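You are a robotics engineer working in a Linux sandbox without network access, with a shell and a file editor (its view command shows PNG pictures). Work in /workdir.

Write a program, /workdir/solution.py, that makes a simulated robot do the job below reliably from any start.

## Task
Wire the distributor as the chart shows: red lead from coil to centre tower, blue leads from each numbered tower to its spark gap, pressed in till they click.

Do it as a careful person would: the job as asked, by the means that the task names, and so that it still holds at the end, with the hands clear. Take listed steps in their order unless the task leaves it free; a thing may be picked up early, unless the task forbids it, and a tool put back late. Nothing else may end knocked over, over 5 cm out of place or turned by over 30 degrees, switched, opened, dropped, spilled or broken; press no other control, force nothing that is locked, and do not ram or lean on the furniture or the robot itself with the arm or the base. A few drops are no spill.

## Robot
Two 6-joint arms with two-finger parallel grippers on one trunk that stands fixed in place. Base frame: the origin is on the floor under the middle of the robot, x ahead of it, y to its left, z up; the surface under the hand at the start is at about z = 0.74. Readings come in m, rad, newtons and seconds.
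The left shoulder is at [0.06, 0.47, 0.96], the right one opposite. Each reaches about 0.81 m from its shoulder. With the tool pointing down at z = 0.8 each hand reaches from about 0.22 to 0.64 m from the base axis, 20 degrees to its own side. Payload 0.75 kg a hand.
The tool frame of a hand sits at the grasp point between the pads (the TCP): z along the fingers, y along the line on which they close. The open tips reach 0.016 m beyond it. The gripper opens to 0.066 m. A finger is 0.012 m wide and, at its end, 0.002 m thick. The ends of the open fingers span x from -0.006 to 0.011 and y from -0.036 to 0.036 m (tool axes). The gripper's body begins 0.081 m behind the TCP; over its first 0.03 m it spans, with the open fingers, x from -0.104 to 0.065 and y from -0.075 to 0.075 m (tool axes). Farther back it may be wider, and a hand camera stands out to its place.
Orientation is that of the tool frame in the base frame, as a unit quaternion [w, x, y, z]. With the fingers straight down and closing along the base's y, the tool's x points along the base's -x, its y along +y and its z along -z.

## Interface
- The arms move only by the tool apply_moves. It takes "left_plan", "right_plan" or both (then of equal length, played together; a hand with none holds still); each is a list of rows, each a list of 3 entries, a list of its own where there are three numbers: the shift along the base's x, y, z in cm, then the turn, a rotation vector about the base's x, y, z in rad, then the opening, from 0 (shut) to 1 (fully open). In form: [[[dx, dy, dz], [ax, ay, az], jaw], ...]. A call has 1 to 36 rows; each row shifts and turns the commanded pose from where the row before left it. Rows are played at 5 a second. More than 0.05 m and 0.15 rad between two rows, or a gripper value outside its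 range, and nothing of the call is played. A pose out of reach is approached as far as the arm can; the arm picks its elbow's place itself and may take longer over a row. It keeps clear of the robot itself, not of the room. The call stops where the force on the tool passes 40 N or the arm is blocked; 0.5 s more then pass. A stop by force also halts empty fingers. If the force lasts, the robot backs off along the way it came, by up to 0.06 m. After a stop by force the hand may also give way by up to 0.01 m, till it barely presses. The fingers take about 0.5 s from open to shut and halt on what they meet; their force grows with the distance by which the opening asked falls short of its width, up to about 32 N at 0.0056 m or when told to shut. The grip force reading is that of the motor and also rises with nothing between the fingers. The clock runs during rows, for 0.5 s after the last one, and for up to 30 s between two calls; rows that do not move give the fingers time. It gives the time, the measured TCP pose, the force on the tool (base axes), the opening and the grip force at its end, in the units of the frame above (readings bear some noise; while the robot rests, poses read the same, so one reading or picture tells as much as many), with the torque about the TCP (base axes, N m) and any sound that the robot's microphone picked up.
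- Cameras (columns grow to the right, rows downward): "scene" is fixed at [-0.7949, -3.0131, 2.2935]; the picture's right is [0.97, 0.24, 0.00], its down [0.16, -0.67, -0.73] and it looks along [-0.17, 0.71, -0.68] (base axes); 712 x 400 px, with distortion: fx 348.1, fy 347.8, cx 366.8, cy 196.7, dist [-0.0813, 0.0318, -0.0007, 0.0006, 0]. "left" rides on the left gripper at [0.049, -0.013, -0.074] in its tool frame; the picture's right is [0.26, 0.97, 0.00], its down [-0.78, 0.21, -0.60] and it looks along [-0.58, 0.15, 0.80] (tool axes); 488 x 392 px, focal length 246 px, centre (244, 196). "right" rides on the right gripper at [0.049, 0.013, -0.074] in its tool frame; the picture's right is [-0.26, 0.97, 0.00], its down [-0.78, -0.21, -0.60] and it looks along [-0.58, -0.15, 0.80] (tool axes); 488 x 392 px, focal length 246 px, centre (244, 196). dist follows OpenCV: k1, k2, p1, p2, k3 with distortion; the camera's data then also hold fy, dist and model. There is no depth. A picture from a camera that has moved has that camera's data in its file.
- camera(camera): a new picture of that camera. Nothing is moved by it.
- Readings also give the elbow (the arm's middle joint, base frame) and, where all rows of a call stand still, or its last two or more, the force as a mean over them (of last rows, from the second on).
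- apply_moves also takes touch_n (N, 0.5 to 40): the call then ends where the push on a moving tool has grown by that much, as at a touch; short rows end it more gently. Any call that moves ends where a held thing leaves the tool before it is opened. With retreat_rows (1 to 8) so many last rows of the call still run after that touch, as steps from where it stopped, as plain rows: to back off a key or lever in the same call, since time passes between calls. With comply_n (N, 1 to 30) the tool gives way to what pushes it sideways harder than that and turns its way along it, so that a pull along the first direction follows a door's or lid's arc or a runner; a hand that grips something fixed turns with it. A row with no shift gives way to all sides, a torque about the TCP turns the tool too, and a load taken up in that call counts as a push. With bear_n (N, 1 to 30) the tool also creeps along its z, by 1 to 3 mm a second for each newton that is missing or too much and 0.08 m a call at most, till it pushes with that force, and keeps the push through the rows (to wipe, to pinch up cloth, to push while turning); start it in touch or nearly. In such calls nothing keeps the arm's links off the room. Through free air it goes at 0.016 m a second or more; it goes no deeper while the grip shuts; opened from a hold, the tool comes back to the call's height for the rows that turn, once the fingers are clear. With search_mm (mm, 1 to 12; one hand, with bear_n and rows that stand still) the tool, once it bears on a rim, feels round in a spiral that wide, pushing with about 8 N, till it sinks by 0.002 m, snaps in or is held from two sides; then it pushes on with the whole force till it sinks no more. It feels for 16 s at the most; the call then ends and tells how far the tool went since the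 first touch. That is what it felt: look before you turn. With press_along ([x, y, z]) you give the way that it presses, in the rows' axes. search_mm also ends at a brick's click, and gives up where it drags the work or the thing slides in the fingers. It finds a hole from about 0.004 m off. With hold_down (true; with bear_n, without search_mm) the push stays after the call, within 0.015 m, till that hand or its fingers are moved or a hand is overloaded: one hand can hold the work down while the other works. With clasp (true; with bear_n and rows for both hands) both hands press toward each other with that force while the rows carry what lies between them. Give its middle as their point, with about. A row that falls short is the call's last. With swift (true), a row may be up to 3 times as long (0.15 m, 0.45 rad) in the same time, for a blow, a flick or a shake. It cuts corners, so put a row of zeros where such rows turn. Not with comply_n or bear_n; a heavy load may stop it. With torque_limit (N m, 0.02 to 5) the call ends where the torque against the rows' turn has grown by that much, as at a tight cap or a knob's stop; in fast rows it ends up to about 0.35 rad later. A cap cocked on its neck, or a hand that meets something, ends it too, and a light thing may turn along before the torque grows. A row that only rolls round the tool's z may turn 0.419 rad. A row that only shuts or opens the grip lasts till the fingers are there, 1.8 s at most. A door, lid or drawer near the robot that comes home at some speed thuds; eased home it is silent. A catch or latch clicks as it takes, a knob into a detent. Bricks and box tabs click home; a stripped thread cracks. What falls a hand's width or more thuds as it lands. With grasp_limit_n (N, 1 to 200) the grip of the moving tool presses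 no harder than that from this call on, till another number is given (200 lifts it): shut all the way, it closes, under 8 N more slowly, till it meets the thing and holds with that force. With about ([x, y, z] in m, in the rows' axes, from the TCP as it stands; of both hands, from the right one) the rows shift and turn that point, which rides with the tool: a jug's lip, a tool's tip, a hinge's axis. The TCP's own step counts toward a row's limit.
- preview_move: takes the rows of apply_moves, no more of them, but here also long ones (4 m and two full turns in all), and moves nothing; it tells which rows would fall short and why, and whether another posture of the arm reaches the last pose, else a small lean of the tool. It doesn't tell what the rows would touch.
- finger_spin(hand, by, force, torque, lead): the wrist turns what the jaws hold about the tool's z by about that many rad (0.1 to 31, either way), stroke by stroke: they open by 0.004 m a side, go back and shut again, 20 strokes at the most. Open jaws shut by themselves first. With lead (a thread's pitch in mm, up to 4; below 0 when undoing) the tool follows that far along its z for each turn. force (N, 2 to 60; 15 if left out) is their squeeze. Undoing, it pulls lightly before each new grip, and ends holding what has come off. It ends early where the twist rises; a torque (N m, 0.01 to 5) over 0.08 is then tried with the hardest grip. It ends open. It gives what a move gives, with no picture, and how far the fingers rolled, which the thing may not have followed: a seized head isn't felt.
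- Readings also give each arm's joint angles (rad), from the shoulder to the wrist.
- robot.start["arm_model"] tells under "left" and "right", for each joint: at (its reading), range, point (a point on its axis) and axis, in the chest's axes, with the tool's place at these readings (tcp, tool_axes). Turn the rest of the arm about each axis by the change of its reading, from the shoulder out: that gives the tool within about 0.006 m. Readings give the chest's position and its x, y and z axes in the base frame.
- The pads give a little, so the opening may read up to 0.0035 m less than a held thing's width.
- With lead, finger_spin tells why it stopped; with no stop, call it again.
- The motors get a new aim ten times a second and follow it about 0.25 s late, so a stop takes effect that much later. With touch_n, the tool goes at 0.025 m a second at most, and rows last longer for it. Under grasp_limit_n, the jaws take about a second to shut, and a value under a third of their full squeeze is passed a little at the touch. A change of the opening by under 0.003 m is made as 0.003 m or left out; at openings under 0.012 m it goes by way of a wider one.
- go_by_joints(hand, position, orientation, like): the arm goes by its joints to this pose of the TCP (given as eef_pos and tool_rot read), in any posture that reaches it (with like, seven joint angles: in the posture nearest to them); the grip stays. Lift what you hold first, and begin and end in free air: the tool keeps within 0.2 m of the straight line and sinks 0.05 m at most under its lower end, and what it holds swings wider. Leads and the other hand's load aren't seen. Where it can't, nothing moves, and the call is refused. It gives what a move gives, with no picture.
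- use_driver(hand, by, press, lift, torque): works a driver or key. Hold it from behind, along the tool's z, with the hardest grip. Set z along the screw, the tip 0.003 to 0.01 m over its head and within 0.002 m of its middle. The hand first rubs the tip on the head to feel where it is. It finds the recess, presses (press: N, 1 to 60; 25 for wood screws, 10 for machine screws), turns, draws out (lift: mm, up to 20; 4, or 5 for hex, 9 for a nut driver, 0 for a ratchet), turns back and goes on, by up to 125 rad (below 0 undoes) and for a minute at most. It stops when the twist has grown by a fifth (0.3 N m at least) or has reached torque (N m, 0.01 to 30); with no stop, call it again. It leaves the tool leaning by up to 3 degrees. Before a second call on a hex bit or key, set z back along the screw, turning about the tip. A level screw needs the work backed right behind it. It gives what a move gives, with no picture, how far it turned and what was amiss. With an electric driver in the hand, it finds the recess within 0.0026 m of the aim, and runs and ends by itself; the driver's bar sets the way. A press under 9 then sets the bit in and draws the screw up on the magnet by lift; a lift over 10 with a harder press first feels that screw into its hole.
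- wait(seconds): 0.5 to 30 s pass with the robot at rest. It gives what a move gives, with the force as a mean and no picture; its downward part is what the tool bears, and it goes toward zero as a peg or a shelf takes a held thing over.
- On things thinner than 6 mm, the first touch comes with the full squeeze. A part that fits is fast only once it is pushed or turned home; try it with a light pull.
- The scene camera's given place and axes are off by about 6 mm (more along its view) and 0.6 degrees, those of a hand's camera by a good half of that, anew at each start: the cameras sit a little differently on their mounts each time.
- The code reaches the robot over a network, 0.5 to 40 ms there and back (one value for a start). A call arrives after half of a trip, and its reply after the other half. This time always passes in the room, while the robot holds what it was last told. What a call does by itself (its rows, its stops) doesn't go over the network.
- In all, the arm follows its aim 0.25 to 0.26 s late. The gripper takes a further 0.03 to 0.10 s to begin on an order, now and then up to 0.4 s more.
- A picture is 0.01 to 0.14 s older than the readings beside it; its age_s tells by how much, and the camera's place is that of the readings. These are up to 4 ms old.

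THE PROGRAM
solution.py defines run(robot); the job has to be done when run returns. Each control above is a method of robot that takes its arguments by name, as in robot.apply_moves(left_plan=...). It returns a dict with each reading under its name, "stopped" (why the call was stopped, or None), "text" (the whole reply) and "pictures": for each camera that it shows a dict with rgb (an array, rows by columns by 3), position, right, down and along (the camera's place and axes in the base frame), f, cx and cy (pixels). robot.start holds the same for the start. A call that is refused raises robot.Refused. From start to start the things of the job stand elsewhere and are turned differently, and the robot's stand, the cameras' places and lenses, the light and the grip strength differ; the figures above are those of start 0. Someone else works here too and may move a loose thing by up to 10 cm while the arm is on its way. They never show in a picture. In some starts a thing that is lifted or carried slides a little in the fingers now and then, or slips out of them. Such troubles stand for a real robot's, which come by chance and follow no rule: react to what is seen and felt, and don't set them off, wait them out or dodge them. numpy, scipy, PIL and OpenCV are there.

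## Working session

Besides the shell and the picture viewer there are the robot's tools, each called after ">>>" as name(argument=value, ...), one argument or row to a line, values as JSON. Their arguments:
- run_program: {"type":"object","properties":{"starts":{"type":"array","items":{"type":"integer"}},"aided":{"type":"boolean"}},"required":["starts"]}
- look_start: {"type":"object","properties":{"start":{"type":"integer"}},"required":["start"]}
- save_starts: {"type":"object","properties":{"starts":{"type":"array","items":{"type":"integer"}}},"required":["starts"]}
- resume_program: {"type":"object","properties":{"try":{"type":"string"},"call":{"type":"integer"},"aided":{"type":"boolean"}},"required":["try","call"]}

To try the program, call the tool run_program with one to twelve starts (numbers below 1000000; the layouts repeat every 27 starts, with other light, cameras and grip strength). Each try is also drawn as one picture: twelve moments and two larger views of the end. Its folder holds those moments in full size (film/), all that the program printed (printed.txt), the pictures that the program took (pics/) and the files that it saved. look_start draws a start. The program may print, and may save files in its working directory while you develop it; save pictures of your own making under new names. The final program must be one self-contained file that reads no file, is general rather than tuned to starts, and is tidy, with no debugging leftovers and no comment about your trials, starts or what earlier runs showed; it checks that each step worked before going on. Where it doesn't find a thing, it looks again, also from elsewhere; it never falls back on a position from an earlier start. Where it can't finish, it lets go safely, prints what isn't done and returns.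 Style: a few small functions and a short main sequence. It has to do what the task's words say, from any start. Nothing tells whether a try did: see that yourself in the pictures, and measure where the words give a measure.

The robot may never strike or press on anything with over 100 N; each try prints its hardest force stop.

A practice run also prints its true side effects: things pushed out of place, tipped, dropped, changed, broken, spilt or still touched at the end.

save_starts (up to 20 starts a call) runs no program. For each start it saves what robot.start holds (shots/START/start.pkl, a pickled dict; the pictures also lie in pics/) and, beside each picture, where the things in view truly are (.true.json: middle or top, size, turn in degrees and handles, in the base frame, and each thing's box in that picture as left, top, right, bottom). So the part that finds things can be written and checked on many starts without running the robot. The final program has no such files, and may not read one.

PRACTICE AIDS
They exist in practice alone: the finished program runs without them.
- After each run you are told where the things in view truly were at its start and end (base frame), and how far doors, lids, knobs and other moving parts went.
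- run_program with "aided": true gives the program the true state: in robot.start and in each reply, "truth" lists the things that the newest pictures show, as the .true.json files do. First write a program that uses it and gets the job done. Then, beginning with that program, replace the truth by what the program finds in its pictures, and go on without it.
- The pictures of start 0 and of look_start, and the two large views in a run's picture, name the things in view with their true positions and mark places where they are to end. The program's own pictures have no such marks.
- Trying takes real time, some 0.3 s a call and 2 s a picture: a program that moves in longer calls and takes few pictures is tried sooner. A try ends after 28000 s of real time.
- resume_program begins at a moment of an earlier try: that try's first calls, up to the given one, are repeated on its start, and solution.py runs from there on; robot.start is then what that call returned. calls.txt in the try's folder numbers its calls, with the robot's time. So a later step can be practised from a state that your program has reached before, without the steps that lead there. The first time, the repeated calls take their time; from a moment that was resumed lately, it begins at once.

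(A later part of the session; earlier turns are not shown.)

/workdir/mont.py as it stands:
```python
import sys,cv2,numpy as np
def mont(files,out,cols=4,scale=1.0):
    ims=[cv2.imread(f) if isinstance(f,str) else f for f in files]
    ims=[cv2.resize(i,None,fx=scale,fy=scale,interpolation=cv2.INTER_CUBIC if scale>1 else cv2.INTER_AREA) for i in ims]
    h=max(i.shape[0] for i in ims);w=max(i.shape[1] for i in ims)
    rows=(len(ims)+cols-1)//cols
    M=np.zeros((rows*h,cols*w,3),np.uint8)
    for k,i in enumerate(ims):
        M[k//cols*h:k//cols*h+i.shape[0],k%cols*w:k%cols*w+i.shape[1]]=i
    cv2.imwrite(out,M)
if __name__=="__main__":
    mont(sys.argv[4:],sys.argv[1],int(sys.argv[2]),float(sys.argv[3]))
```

```bash
cd /workdir; cat > dev/base.py <<'E'
import numpy as np, cv2, pickle, time
from scipy.spatial.transform import Rotation as Rot
np.set_printoptions(precision=4, suppress=True, linewidth=170)
DOWN = np.diag([-1.0, 1.0, -1.0])
def rotv(v):
    return cv2.Rodrigues(np.asarray(v, float))[0]
def logr(R):
    return Rot.from_matrix(R).as_rotvec()
def toolR(yaw, pitch, roll=0):
    return rotv([0, 0, np.radians(yaw)]) @ rotv([0, np.radians(pitch), 0]) @ DOWN @ rotv([0, 0, np.radians(roll)])
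def pose(r, h):
    q = r[h + '_tool_rot']
    return np.array(r[h + '_eef_pos'], float), Rot.from_quat([q[1], q[2], q[3], q[0]]).as_matrix()
UP=np.hypot(0.06,0.3); FORE=0.3; HAND=0.2
def ik(h,p,R):
    """returns waist, shoulder, elbow, roll, pitch, spin in a plain convention; None if out of reach"""
    s=np.array([0.06,0.47 if h=='left' else -0.47,0.96])
    w=np.array(p)-HAND*R[:,2]-s
    d=np.linalg.norm(w)
    if d>UP+FORE-0.004: return None
    q0=np.arctan2(w[1],w[0])
    a=np.arccos((UP**2+d*d-FORE**2)/(2*UP*d)); b=np.arccos((UP**2+FORE**2-d*d)/(2*UP*FORE))
    lean=np.pi/2-np.arcsin(w[2]/d)-a
    q1=lean-np.arctan2(0.06,0.3); q2=np.pi-b+np.arctan2(0.06,0.3)
    M=(rotv([0,0,q0])@rotv([0,q1+q2,0])).T@R
    q4=np.arccos(np.clip(M[2,2],-1,1)); q3=np.arctan2(M[1,2],M[0,2]); q5=np.arctan2(M[2,1],-M[2,0])
    return np.array([q0,q1,q2,q3,q4,q5])
LOG=[]
class Arm:
    def __init__(s,robot,h):
        s.robot=robot; s.h=h; s.take(robot.start); s.jaw=min(1,s.r[h+'_width']/0.066)
        if s.r[h+'_grip_force']>3: s.jaw=0
    def take(s,r):
        s.r=r; s.p,s.R=pose(r,s.h); s.F=np.array(r[s.h+'_contact_force']); s.w=r[s.h+'_width']
    def rows(s,rows,**kw):
        r=s.robot.apply_moves(**{s.h+'_plan':rows},**kw); s.take(r)
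        extra=[l for l in r['text'].split('\n') if not l.startswith(('left_','right_','chest','time')) and 'joints allow' not in l]
        if extra or r['stopped']: print('   !!',s.h,r['stopped'],extra)
        return r
    def step(s,d,w=(0,0,0),jaw=None,v=0.03,rest=0,**kw):
        if jaw is not None: s.jaw=jaw
        d=np.array(d,float);w=np.array(w,float)
        n=int(max(np.linalg.norm(d)/v,np.linalg.norm(w)/0.12))+1
        rows=[[list(d*100/n),list(w/n),s.jaw]]*n+[[[0,0,0],[0,0,0],s.jaw]]*rest
        while rows:
            r=s.rows(rows[:36],**kw); rows=rows[36:]
        return r
    def go(s,p,R=None,jaw=None,it=1,**kw):
        R=s.R if R is None else R
        if ik(s.h,p,R) is None: print('unreachable',p)
        for _ in range(it):
            r=s.step(np.array(p)-s.p,logr(R@s.R.T),jaw,**kw)
        return r
    def look(s,tag=''):
        c=s.robot.camera(camera=s.h); d=dict(c['pictures'][s.h]); d.update(h=s.h,p=s.p,R=s.R,tag=tag,truth=c.get('truth'),q=s.r[s.h+'_joint angles'],w=s.w)
        LOG.append(d); return d
def save():
    pickle.dump(LOG,open('log.pkl','wb'))
E
cat > dev/e1.py <<'E'
def run(robot):
    t0=time.time()
    L=Arm(robot,'left');Rr=Arm(robot,'right')
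    Rr.go([0.35,-0.35,1.0],toolR(0,0))
    for A,s in((L,1),(Rr,-1)):
        for p,y,pi in (([0.38,0.06,0.97],0,10),([0.42,0.05,0.95],-30,0),([0.44,0.03,0.93],-50,5),([0.44,0.08,0.94],-80,-10),([0.40,0.08,0.90],-20,-30),([0.36,0.05,0.86],0,-20),([0.32,0.05,0.86],0,-50),([0.42,0.15,0.88],-80,-50),([0.33,0.3,0.95],0,20)):
            p=np.array(p)*[1,s,1]
            R=toolR(y*s,pi)
            if A.p[2]<0.93 and abs(y)>60: A.go(A.p+[0,0,0.08]);A.go(p+[0,0,0.08],R)
            A.go(p,R,it=2); print(A.h,p,A.p-p,np.degrees(logr(A.R@R.T)),ik(A.h,A.p,A.R),A.r[A.h+'_joint angles'],time.time()-t0)
            A.look()
        A.go(np.array([0.33,0.3,0.9])*[1,s,1],toolR(-70*s,-55))
        for d in ([1,0,0],[1,0,0],[1,0,0],[1,0,0],[-1,0,0],[-1,0,0],[-1,0,0],[-1,0,0],[0,1,0],[0,1,0],[0,1,0],[0,-1,0],[0,-1,0],[0,-1,0],[0,0,1],[0,0,1],[0,0,1],[0,0,-1],[0,0,-1],[0,0,-1]):
            p=A.p;R=A.R; A.step(np.array(d)*0.002); print(d,(A.p-p)*1000,np.degrees(logr(A.R@R.T)),A.F,time.time()-t0)
        A.go(np.array([0.3,0.35,1.0])*[1,s,1],toolR(0,0))
    save()
E
cat dev/base.py dev/e1.py > solution.py
```

```text
(no output)
```

>>> run_program(
  starts=[4],
  aided=true,
)

```text
start 4: the program ran to its end; ended at 94 s after 103 calls; force stops 0; side effects: none; picture: runs/004_start4/film.png
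truly, at the start (base frame, m): red ignition lead middle [0.457, 0.191, 0.744]; lead boot middle [0.349, 0.186, 0.748], turned -75.0 degrees; lead boot middle [0.361, 0.143, 0.748], turned -75.0 degrees; blue ignition lead middle [0.467, 0.293, 0.744]; lead boot middle [0.343, 0.302, 0.748], turned -84.0 degrees; lead boot middle [0.347, 0.258, 0.748], turned -84.0 degrees; blue ignition lead middle [0.488, -0.337, 0.744]; lead boot middle [0.381, -0.276, 0.748], turned -110.0 degrees; lead boot middle [0.366, -0.317, 0.748], turned -110.0 degrees; blue ignition lead middle [0.484, -0.426, 0.744]; lead boot middle [0.367, -0.384, 0.748], turned -100.0 degrees; lead boot middle [0.36, -0.427, 0.748], turned -100.0 degrees; blue ignition lead middle [0.557, -0.509, 0.744]; lead boot middle [0.436, -0.48, 0.748], turned -93.0 degrees; lead boot middle [0.434, -0.524, 0.748], turned -93.0 degrees
truly, at the end (base frame, m): red ignition lead middle [0.457, 0.191, 0.744]; lead boot middle [0.349, 0.186, 0.748], turned -75.0 degrees; lead boot middle [0.361, 0.143, 0.748], turned -75.0 degrees; blue ignition lead middle [0.467, 0.293, 0.744]; lead boot middle [0.343, 0.302, 0.748], turned -84.0 degrees; lead boot middle [0.347, 0.258, 0.748], turned -84.0 degrees; blue ignition lead middle [0.488, -0.337, 0.744]; lead boot middle [0.381, -0.276, 0.748], turned -110.0 degrees; lead boot middle [0.366, -0.317, 0.748], turned -110.0 degrees; blue ignition lead middle [0.484, -0.426, 0.744]; lead boot middle [0.367, -0.384, 0.748], turned -100.0 degrees; lead boot middle [0.36, -0.427, 0.748], turned -100.0 degrees; blue ignition lead middle [0.557, -0.509, 0.744]; lead boot middle [0.436, -0.48, 0.748], turned -93.0 degrees; lead boot middle [0.434, -0.524, 0.748], turned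 -93.0 degrees
the arm can't take that pose from this posture; short by 0.01 m and 0.087 rad)"]
   !! right None ["right hand out of reach, approached as far as the arm can: row 1 (row 1: the arm can't take that pose from this posture; short by 0.015 m and 0.087 rad)"]
   !! right None ["right hand out of reach, approached as far as the arm can: row 1 (row 1: the arm can't take that pose from this posture; short by 0.015 m and 0.087 rad)"]
right [ 0.42 -0.15  0.88] [-0.0386  0.0411  0.0721] [ -0.002    1.5387 -29.4973] [ 0.8168  0.0867  2.0921  0.5622  0.1214 -0.5827] [0.819, 0.089, 0.0, 2.091, 0.553, 0.12, -0.574] 53.86036133766174
right [ 0.33 -0.3   0.95] [-0.0006 -0.0023  0.0006] [-0.2457  0.2816 -0.0731] [0.4614 0.1342 1.8158 0.1519 1.5133 0.43  ] [0.461, 0.136, 0.0, 1.815, 0.152, 1.513, 0.429] 56.757147789001465
[1, 0, 0] [-0.1  0.1 -0.9] [ 0.2453  0.3639 -0.0638] [-0.3 -0.3  1.6] 59.744099855422974
[1, 0, 0] [ 0.5  0.  -1.5] [ 0.0363  0.2157 -0.067 ] [-1.7  0.2  0.9] 60.15281939506531
[1, 0, 0] [ 1.6 -0.6 -0.2] [0. 0. 0.] [-2.4 -0.4  1. ] 60.57222056388855
[1, 0, 0] [2.6 0.  0.7] [0. 0. 0.] [-2.5  0.7  0.1] 61.248334884643555
[-1, 0, 0] [ 0.2  0.  -0.2] [0. 0. 0.] [-0.8  0.9  0.3] 61.64483070373535
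[-1, 0, 0] [-0.7  0.1 -0.5] [0.0247 0.1414 0.0743] [ 2.7 -0.2 -0.7] 62.03575801849365
[-1, 0, 0] [-1.6 -0.1 -0.9] [-0.047   0.1574 -0.1099] [ 3.   0.  -1.6] 62.423768758773804
[-1, 0, 0] [-1.9  0.8  0.4] [0.0832 0.0582 0.0427] [ 3.  -0.1 -2. ] 62.84672975540161
[0, 1, 0] [-0.4  1.3 -0.3] [ 0.0427  0.0316 -0.0832] [ 2.6  0.4 -0.8] 63.250325202941895
[0, 1, 0] [-1.1  1.8  0.2] [-0.0539 -0.106   0.2245] [ 2.5 -0.8 -1.8] 63.642475605010986
[0, 1, 0] [0.3 1.8 0.3] [ 0.1011 -0.0515 -0.1147] [ 2.4 -0.3 -1.2] 64.05635643005371
[0, -1, 0] [0.  0.1 0. ] [0. 0. 0.] [ 2.2  0.5 -1.6] 64.72140717506409
[0, -1, 0] [ 0.1 -2.7 -0.5] [-0.0719  0.0163 -0.1842] [ 2.5  0.9 -2.9] 65.14307403564453
[0, -1, 0] [ 0.3 -2.1  0.2] [-0.0429 -0.0315  0.0832] [ 2.3  0.6 -2.1] 65.5708315372467
[0, 0, 1] [-0.6 -0.5  0.6] [-0.101   0.0516  0.1146] [ 2.3 -0.3 -2.2] 65.98173332214355
[0, 0, 1] [-0.7 -0.5  1.2] [-0.0334  0.2246  0.1057] [ 1.7  0.6 -2.4] 66.39280247688293
[0, 0, 1] [-0.3  0.   2.7] [ 0.1186 -0.1616 -0.2723] [ 2.3  0.9 -2.6] 66.79017424583435
[0, 0, -1] [0.2 0.  0.2] [-0.1106 -0.2043  0.0921] [1.4 0.  0. ] 67.2029013633728
[0, 0, -1] [0.9 0.3 0.7] [ 0.1431 -0.4677  0.1211] [0.1 0.  1.2] 67.6199905872345
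[0, 0, -1] [ 0.4 -0.1 -0.9] [-0.0363 -0.2159  0.0668] [-0.2  0.4  1.7] 68.25373911857605
```

```bash
cd /workdir; d=$(ls -d runs/* | tail -1); cat $d/printed.txt | cut -c1-220; cat > dev/show.py <<'E'
import sys,glob,pickle,cv2,numpy as np
sys.path.insert(0,'/workdir')
from mont import mont
d=sys.argv[1] if len(sys.argv)>1 and sys.argv[1]!='-' else sorted(glob.glob('/workdir/runs/*'))[-1]
log=pickle.load(open(d+'/log.pkl','rb'))
a=int(sys.argv[2]) if len(sys.argv)>2 else 0
b=int(sys.argv[3]) if len(sys.argv)>3 else len(log)
cols=int(sys.argv[4]) if len(sys.argv)>4 else 4
sc=float(sys.argv[5]) if len(sys.argv)>5 else 0.8
ims=[]
for i in range(len(log))[a:b]:
    im=np.ascontiguousarray(log[i]['rgb'][::-1,::-1,::-1])
    cv2.putText(im,f"{i} {log[i]['h'][0]} {log[i]['tag']}",(3,16),0,0.55,(0,255,255),2); ims.append(im)
mont(ims,'/workdir/pics/a.png',cols,sc); print(len(log))
E
python3 dev/show.py - 0 18 5 0.8
```

```text
left [0.38 0.06 0.97] [-0.0029  0.0012 -0.0035] [ 0.3324  0.4407 -0.1441] [-0.8595  0.7133  0.8055 -0.1357  1.7456 -0.8729] [0.859, 0.714, 0.0, 0.806, 0.136, 1.744, 0.871] 2.069105863571167
left [0.42 0.05 0.95] [ 0.0012 -0.0014 -0.0115] [ 0.3992  0.6046 -0.1285] [-0.8609  0.8045  0.7206 -0.0035  1.6286 -0.3353] [0.86, 0.808, 0.0, 0.714, 0.003, 1.632, 0.335] 4.590344429016113
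unreachable [0.44 0.03 0.93]
   !! left None ['left hand out of reach, approached as far as the arm can: row 2 (row 2: the arm is stretched; short by 0.003 m and 0.035 rad)']
   !! left None ['left hand out of reach, approached as far as the arm can: row 1 (row 1: the arm is stretched; short by 0.007 m and 0.052 rad)']
left [0.44 0.03 0.93] [-0.0088  0.0081  0.014 ] [-2.117  -1.8816  7.5495] None [0.859, 1.042, 0.0, 0.248, 0.007, 1.892, 0.12] 6.091395616531372
left [0.44 0.08 0.94] [-0.0007  0.0003 -0.0011] [ 0.2091  0.2349 -0.0846] [-0.7609  0.6002  1.0965 -0.1072  1.311   0.6572] [0.761, 0.602, 0.0, 1.094, 0.108, 1.311, -0.658] 7.955441236495972
left [0.4  0.08 0.9 ] [-0.0011  0.0001  0.0007] [ 0.2939  0.0403 -0.2   ] [-0.968   0.3838  1.6784  0.4689  0.6988 -0.9184] [0.967, 0.386, 0.0, 1.677, -0.469, 0.696, 0.918] 10.815181493759155
left [0.36 0.05 0.86] [-0.0026  0.0004  0.0005] [0.2257 0.1898 0.0398] [-1.0709  0.5607  1.4712  0.37    0.9752 -1.2594] [1.07, 0.562, 0.0, 1.47, -0.368, 0.974, 1.258] 12.76765513420105
left [0.32 0.05 0.86] [ 0.0026  0.0021 -0.0021] [ 0.5191 -0.4144  0.2421] [-1.3179  0.5527  1.7412  1.1268  0.9769 -2.057 ] [1.318, 0.553, 0.0, 1.74, -1.126, 0.976, 2.054] 14.635820865631104
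   !! left None ["left hand out of reach, approached as far as the arm can: row 7 (row 7: the arm can't take that pose from this posture; short by 0.003 m and 0.035 rad)"]
   !! left None ["left hand out of reach, approached as far as the arm can: row 1 (row 1: the arm can't take that pose from this posture; short by 0.011 m and 0.07 rad)"]
   !! left None ["left hand out of reach, approached as far as the arm can: row 1 (row 1: the arm can't take that pose from this posture; short by 0.016 m and 0.105 rad)"]
left [0.42 0.15 0.88] [-0.0423 -0.0457  0.0689] [ 0.6036  1.3302 32.5824] [-0.8619  0.0955  2.088   0.1473  0.1061 -0.1812] [0.862, 0.098, 0.0, 2.086, -0.14, 0.105, 0.173] 18.44664192199707
left [0.33 0.3  0.95] [ 0.0005 -0.0001  0.0009] [0.1327 0.1487 0.0929] [-0.4654  0.1382  1.8088 -0.154   1.5128 -0.4337] [0.466, 0.14, 0.0, 1.808, 0.154, 1.511, 0.435] 21.529721975326538
[1, 0, 0] [-0.2  0.1 -1.4] [-0.0766  0.2434 -0.058 ] [-0.7 -0.4  1.4] 24.415597677230835
[1, 0, 0] [ 0.3 -0.3 -1.7] [0.0223 0.2985 0.037 ] [-3.1 -0.4  0.6] 24.849451303482056
[1, 0, 0] [ 2.5 -0.2 -0.4] [0.0896 0.1258 0.0275] [-2.6 -0.2  1.1] 25.629477500915527
[1, 0, 0] [1.1 0.  0. ] [-0.0896 -0.1258 -0.0275] [-2.5 -0.8  0.7] 26.071303606033325
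[-1, 0, 0] [0.2 0.  0.1] [-0.1258  0.0896  0.0406] [-1.2  0.9  0.3] 26.491270542144775
[-1, 0, 0] [0.1 0.  0.1] [ 0.0248 -0.1417  0.0738] [ 1.   0.1 -0.8] 26.920591354370117
[-1, 0, 0] [-1.8  0.  -1.1] [ 0.0647  0.2676 -0.0464] [ 3.1 -0.1 -0.8] 27.35220241546631
[-1, 0, 0] [-2.   0.3 -0.5] [-0.0249  0.1417 -0.0737] [ 3.6 -0.5 -1.1] 27.78901195526123
[0, 1, 0] [-0.1  2.2  0.7] [-0.0287 -0.0368  0.2988] [ 3.3 -0.1 -1.7] 28.22169518470764
[0, 1, 0] [0.2 1.2 0. ] [ 0.0114 -0.0737 -0.1417] [ 3.3 -0.8 -0.9] 28.645981073379517
[0, 1, 0] [-0.6  2.   0. ] [0. 0. 0.] [ 2.8 -0.4 -2.5] 29.39143443107605
[0, -1, 0] [-1.  -1.1 -0.1] [-0.025   0.1418 -0.0737] [ 1.5  1.  -1.7] 29.80342984199524
[0, -1, 0] [-0.5 -2.3  0.3] [-0.0409  0.027  -0.1257] [ 0.9  0.2 -0.5] 30.240842580795288
[0, -1, 0] [-0.1 -1.4  0. ] [0. 0. 0.] [ 0.9  0.8 -2. ] 30.686339855194092
[0, 0, 1] [-0.1  0.3  0.9] [-0.1366  0.1635  0.1826] [ 2.2 -0.7 -2.1] 31.120071172714233
[0, 0, 1] [-0.1  0.   1.1] [ 0.0582  0.0834 -0.0315] [ 1.1  0.7 -2.1] 31.53856062889099
[0, 0, 1] [-0.4  0.1  1.7] [0.0475 0.1573 0.1102] [ 1.9  0.6 -1.9] 31.946535348892212
[0, 0, -1] [ 0.  -1.   0.3] [-0.1371 -0.2831 -0.1368] [ 0.6  1.6 -0.6] 32.37176728248596
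[0, 0, -1] [ 1.8 -0.4  0.9] [-0.0258 -0.9238  0.0174] [0.6 1.5 0.9] 33.103665828704834
[0, 0, -1] [ 0.  -0.3 -1.2] [0. 0. 0.] [0.2 0.1 1.6] 33.54372715950012
right [ 0.38 -0.06  0.97] [ 0.0001 -0.0001 -0.002 ] [-0.1342 -0.2442 -0.2184] [0.8589 0.7173 0.7919 0.1295 1.7441 0.8781] [0.859, 0.721, 0.0, 0.787, 0.131, 1.747, 0.878] 37.687896490097046
right [ 0.42 -0.05  0.95] [ 0.0024 -0.0001 -0.0034] [0.081  0.1403 0.0178] [0.8578 0.7898 0.7208 0.0028 1.6315 0.334 ] [0.859, 0.791, 0.0, 0.721, 0.002, 1.632, 0.333] 39.51770758628845
unreachable [ 0.44 -0.03  0.93]
   !! right None ['right hand out of reach, approached as far as the arm can: row 3 (row 3: the arm is stretched; short by 0.01 m and 0.105 rad)']
   !! right None ['right hand out of reach, approached as far as the arm can: row 1 (row 1: the arm is stretched; short by 0.008 m and 0.07 rad)']
right [ 0.44 -0.03  0.93] [-0.0079 -0.0098  0.0105] [ 1.5561 -1.7635 -7.5368] None [0.857, 1.038, 0.0, 0.265, 0.002, 1.885, 0.115] 41.18539500236511
right [ 0.44 -0.08  0.94] [-0.0001  0.0002  0.0009] [0.3533 0.0976 0.1553] [ 0.7586  0.5958  1.0987  0.1135  1.3053 -0.6621] [0.759, 0.599, 0.0, 1.096, 0.113, 1.307, -0.663] 43.508551597595215
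right [ 0.4  -0.08  0.9 ] [-0.0013  0.0006 -0.0012] [-0.6114 -0.2404  0.2109] [ 0.9722  0.3894  1.6775 -0.4822  0.6994  0.93  ] [0.972, 0.391, 0.0, 1.676, -0.482, 0.698, 0.929] 45.940083742141724
right [ 0.36 -0.05  0.86] [-0.0015  0.0002  0.0003] [-0.073  -0.0359 -0.2455] [ 1.0706  0.5629  1.4691 -0.374   0.9726  1.2657] [1.07, 0.565, 0.0, 1.468, -0.374, 0.972, 1.265] 48.141592025756836
right [ 0.32 -0.05  0.86] [ 0.0012 -0.0004 -0.0006] [ 0.     -0.4144  0.    ] [ 1.321   0.5483  1.7429 -1.129   0.9721  2.0625] [1.319, 0.55, 0.0, 1.742, -1.129, 0.97, 2.059] 50.02589559555054
   !! right None ["right hand out of reach, approached as far as the arm can: row 8 (row 8: the arm can't take that pose from this posture; short by 0.01 m and 0.087 rad)"]
   !! right None ["right hand out of reach, approached as far as the arm can: row 1 (row 1: the arm can't take that pose from this posture; short by 0.015 m and 0.087 rad)"]
   !! right None ["right hand out of reach, approached as far as the arm can: row 1 (row 1: the arm can't take that pose from this posture; short by 0.015 m and 0.087 rad)"]
right [ 0.42 -0.15  0.88] [-0.0386  0.0411  0.0721] [ -0.002    1.5387 -29.4973] [ 0.8168  0.0867  2.0921  0.5622  0.1214 -0.5827] [0.819, 0.089, 0.0, 2.091, 0.553, 0.12, -0.574] 53.86036133766174
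right [ 0.33 -0.3   0.95] [-0.0006 -0.0023  0.0006] [-0.2457  0.2816 -0.0731] [0.4614 0.1342 1.8158 0.1519 1.5133 0.43  ] [0.461, 0.136, 0.0, 1.815, 0.152, 1.513, 0.429] 56.757147789001465
[1, 0, 0] [-0.1  0.1 -0.9] [ 0.2453  0.3639 -0.0638] [-0.3 -0.3  1.6] 59.744099855422974
[1, 0, 0] [ 0.5  0.  -1.5] [ 0.0363  0.2157 -0.067 ] [-1.7  0.2  0.9] 60.15281939506531
[1, 0, 0] [ 1.6 -0.6 -0.2] [0. 0. 0.] [-2.4 -0.4  1. ] 60.57222056388855
[1, 0, 0] [2.6 0.  0.7] [0. 0. 0.] [-2.5  0.7  0.1] 61.248334884643555
[-1, 0, 0] [ 0.2  0.  -0.2] [0. 0. 0.] [-0.8  0.9  0.3] 61.64483070373535
[-1, 0, 0] [-0.7  0.1 -0.5] [0.0247 0.1414 0.0743] [ 2.7 -0.2 -0.7] 62.03575801849365
[-1, 0, 0] [-1.6 -0.1 -0.9] [-0.047   0.1574 -0.1099] [ 3.   0.  -1.6] 62.423768758773804
[-1, 0, 0] [-1.9  0.8  0.4] [0.0832 0.0582 0.0427] [ 3.  -0.1 -2. ] 62.84672975540161
[0, 1, 0] [-0.4  1.3 -0.3] [ 0.0427  0.0316 -0.0832] [ 2.6  0.4 -0.8] 63.250325202941895
[0, 1, 0] [-1.1  1.8  0.2] [-0.0539 -0.106   0.2245] [ 2.5 -0.8 -1.8] 63.642475605010986
[0, 1, 0] [0.3 1.8 0.3] [ 0.1011 -0.0515 -0.1147] [ 2.4 -0.3 -1.2] 64.05635643005371
[0, -1, 0] [0.  0.1 0. ] [0. 0. 0.] [ 2.2  0.5 -1.6] 64.72140717506409
[0, -1, 0] [ 0.1 -2.7 -0.5] [-0.0719  0.0163 -0.1842] [ 2.5  0.9 -2.9] 65.14307403564453
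[0, -1, 0] [ 0.3 -2.1  0.2] [-0.0429 -0.0315  0.0832] [ 2.3  0.6 -2.1] 65.5708315372467
[0, 0, 1] [-0.6 -0.5  0.6] [-0.101   0.0516  0.1146] [ 2.3 -0.3 -2.2] 65.98173332214355
[0, 0, 1] [-0.7 -0.5  1.2] [-0.0334  0.2246  0.1057] [ 1.7  0.6 -2.4] 66.39280247688293
[0, 0, 1] [-0.3  0.   2.7] [ 0.1186 -0.1616 -0.2723] [ 2.3  0.9 -2.6] 66.79017424583435
[0, 0, -1] [0.2 0.  0.2] [-0.1106 -0.2043  0.0921] [1.4 0.  0. ] 67.2029013633728
[0, 0, -1] [0.9 0.3 0.7] [ 0.1431 -0.4677  0.1211] [0.1 0.  1.2] 67.6199905872345
[0, 0, -1] [ 0.4 -0.1 -0.9] [-0.0363 -0.2159  0.0668] [-0.2  0.4  1.7] 68.25373911857605
18
```

View /workdir/pics/a.png

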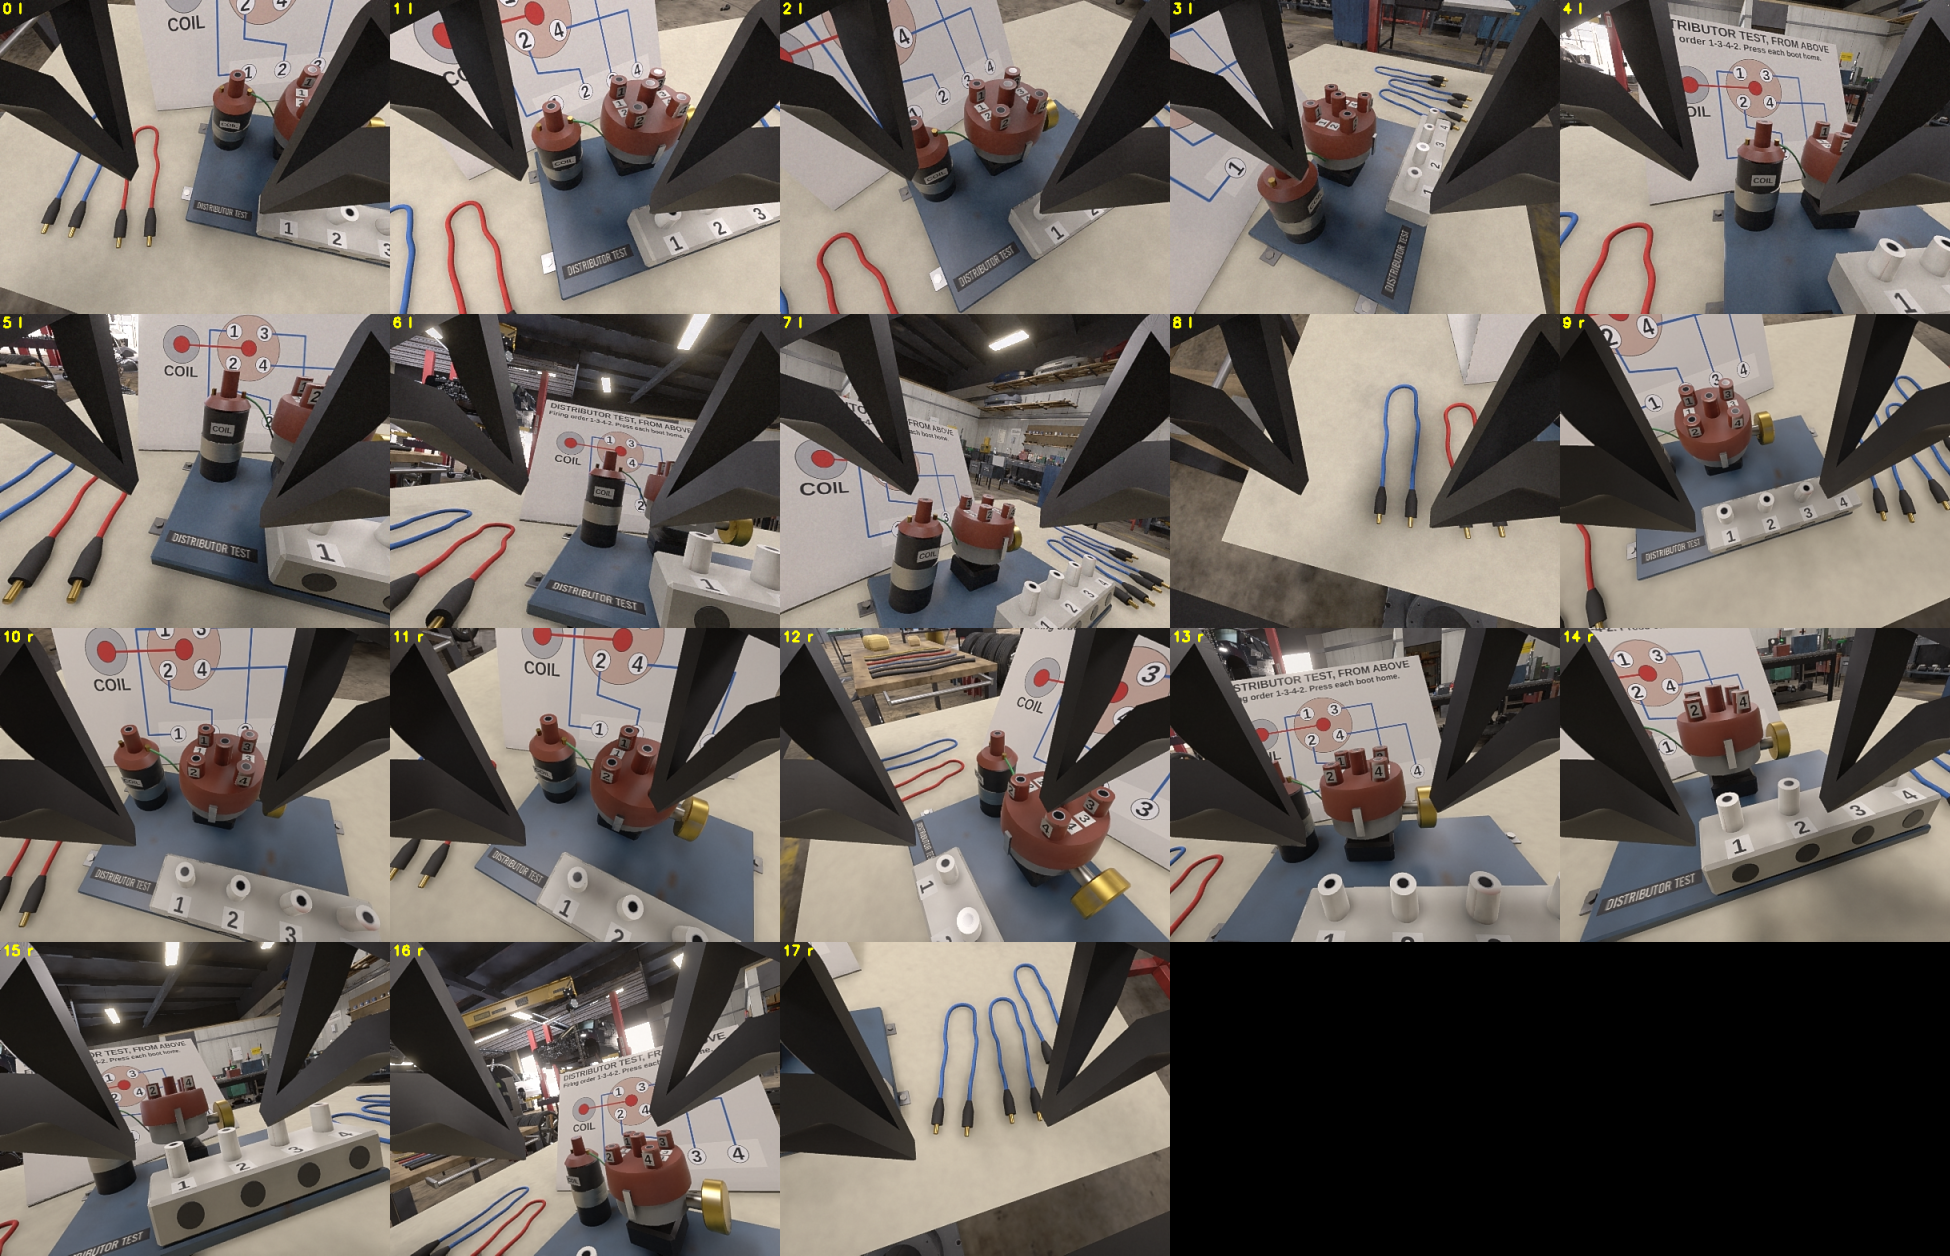

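```bash
cd /workdir; cat > dev/zoom.py <<'E'
import sys,glob,pickle,cv2,numpy as np
sys.path.insert(0,'/workdir')
from mont import mont
def crop(rgb,x0,y0,x1,y1,k,grid=20):
    im=np.ascontiguousarray(rgb[::-1,::-1,::-1])[y0:y1,x0:x1]
    im=cv2.resize(im,None,fx=k,fy=k,interpolation=cv2.INTER_CUBIC)
    for x in range((x0//grid+1)*grid,x1,grid):
        X=int((x-x0+.5)*k); cv2.line(im,(X,0),(X,8),(0,255,255)); cv2.putText(im,str(x),(X-12,20),0,0.4,(0,255,255))
    for y in range((y0//grid+1)*grid,y1,grid):
        Y=int((y-y0+.5)*k); cv2.line(im,(0,Y),(8,Y),(0,255,255)); cv2.putText(im,str(y),(10,Y+4),0,0.4,(0,255,255))
    return im
E
python3 - <<'E'
import sys; sys.path.insert(0,'dev')
from zoom import *
log=pickle.load(open('runs/004_start4/log.pkl','rb'))
mont([crop(log[i]['rgb'],0,0,488,392,2,50) for i in (3,9,10,14)],'pics/a.png',2)
E
```

```text
(no output)
```

View /workdir/pics/a.png

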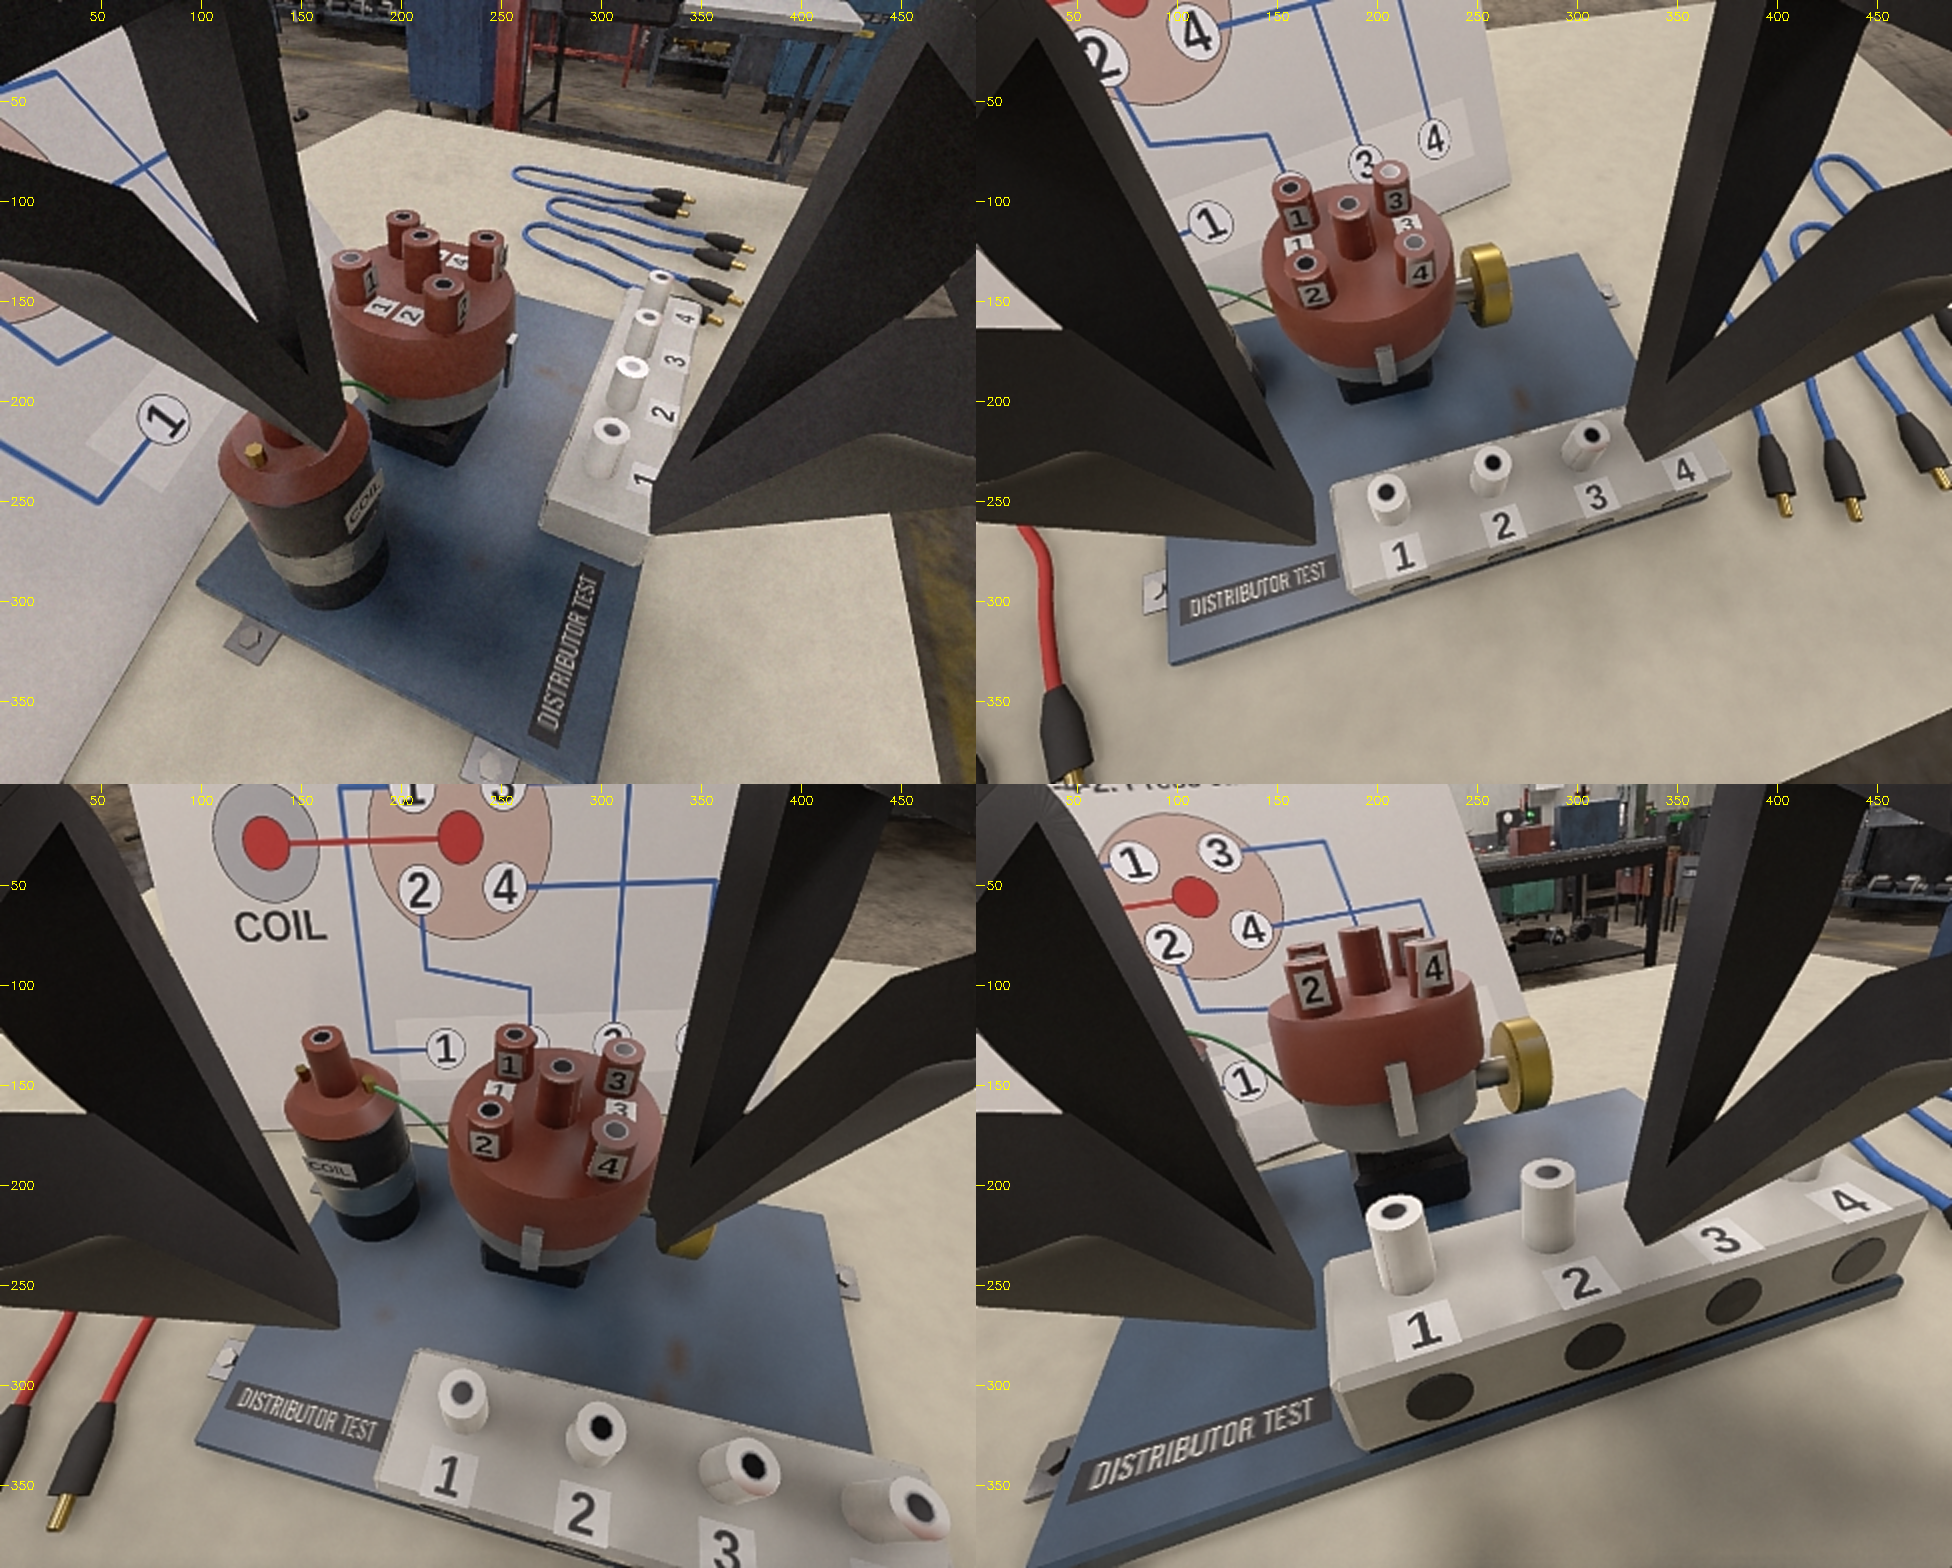

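```bash
cd /workdir; python3 - <<'E'
import sys; sys.path.insert(0,'dev')
from zoom import *
log=pickle.load(open('runs/004_start4/log.pkl','rb'))
mont([crop(log[i]['rgb'],0,0,488,392,2,50) for i in (0,1,7,13)],'pics/a.png',2)
E
```

```text
(no output)
```

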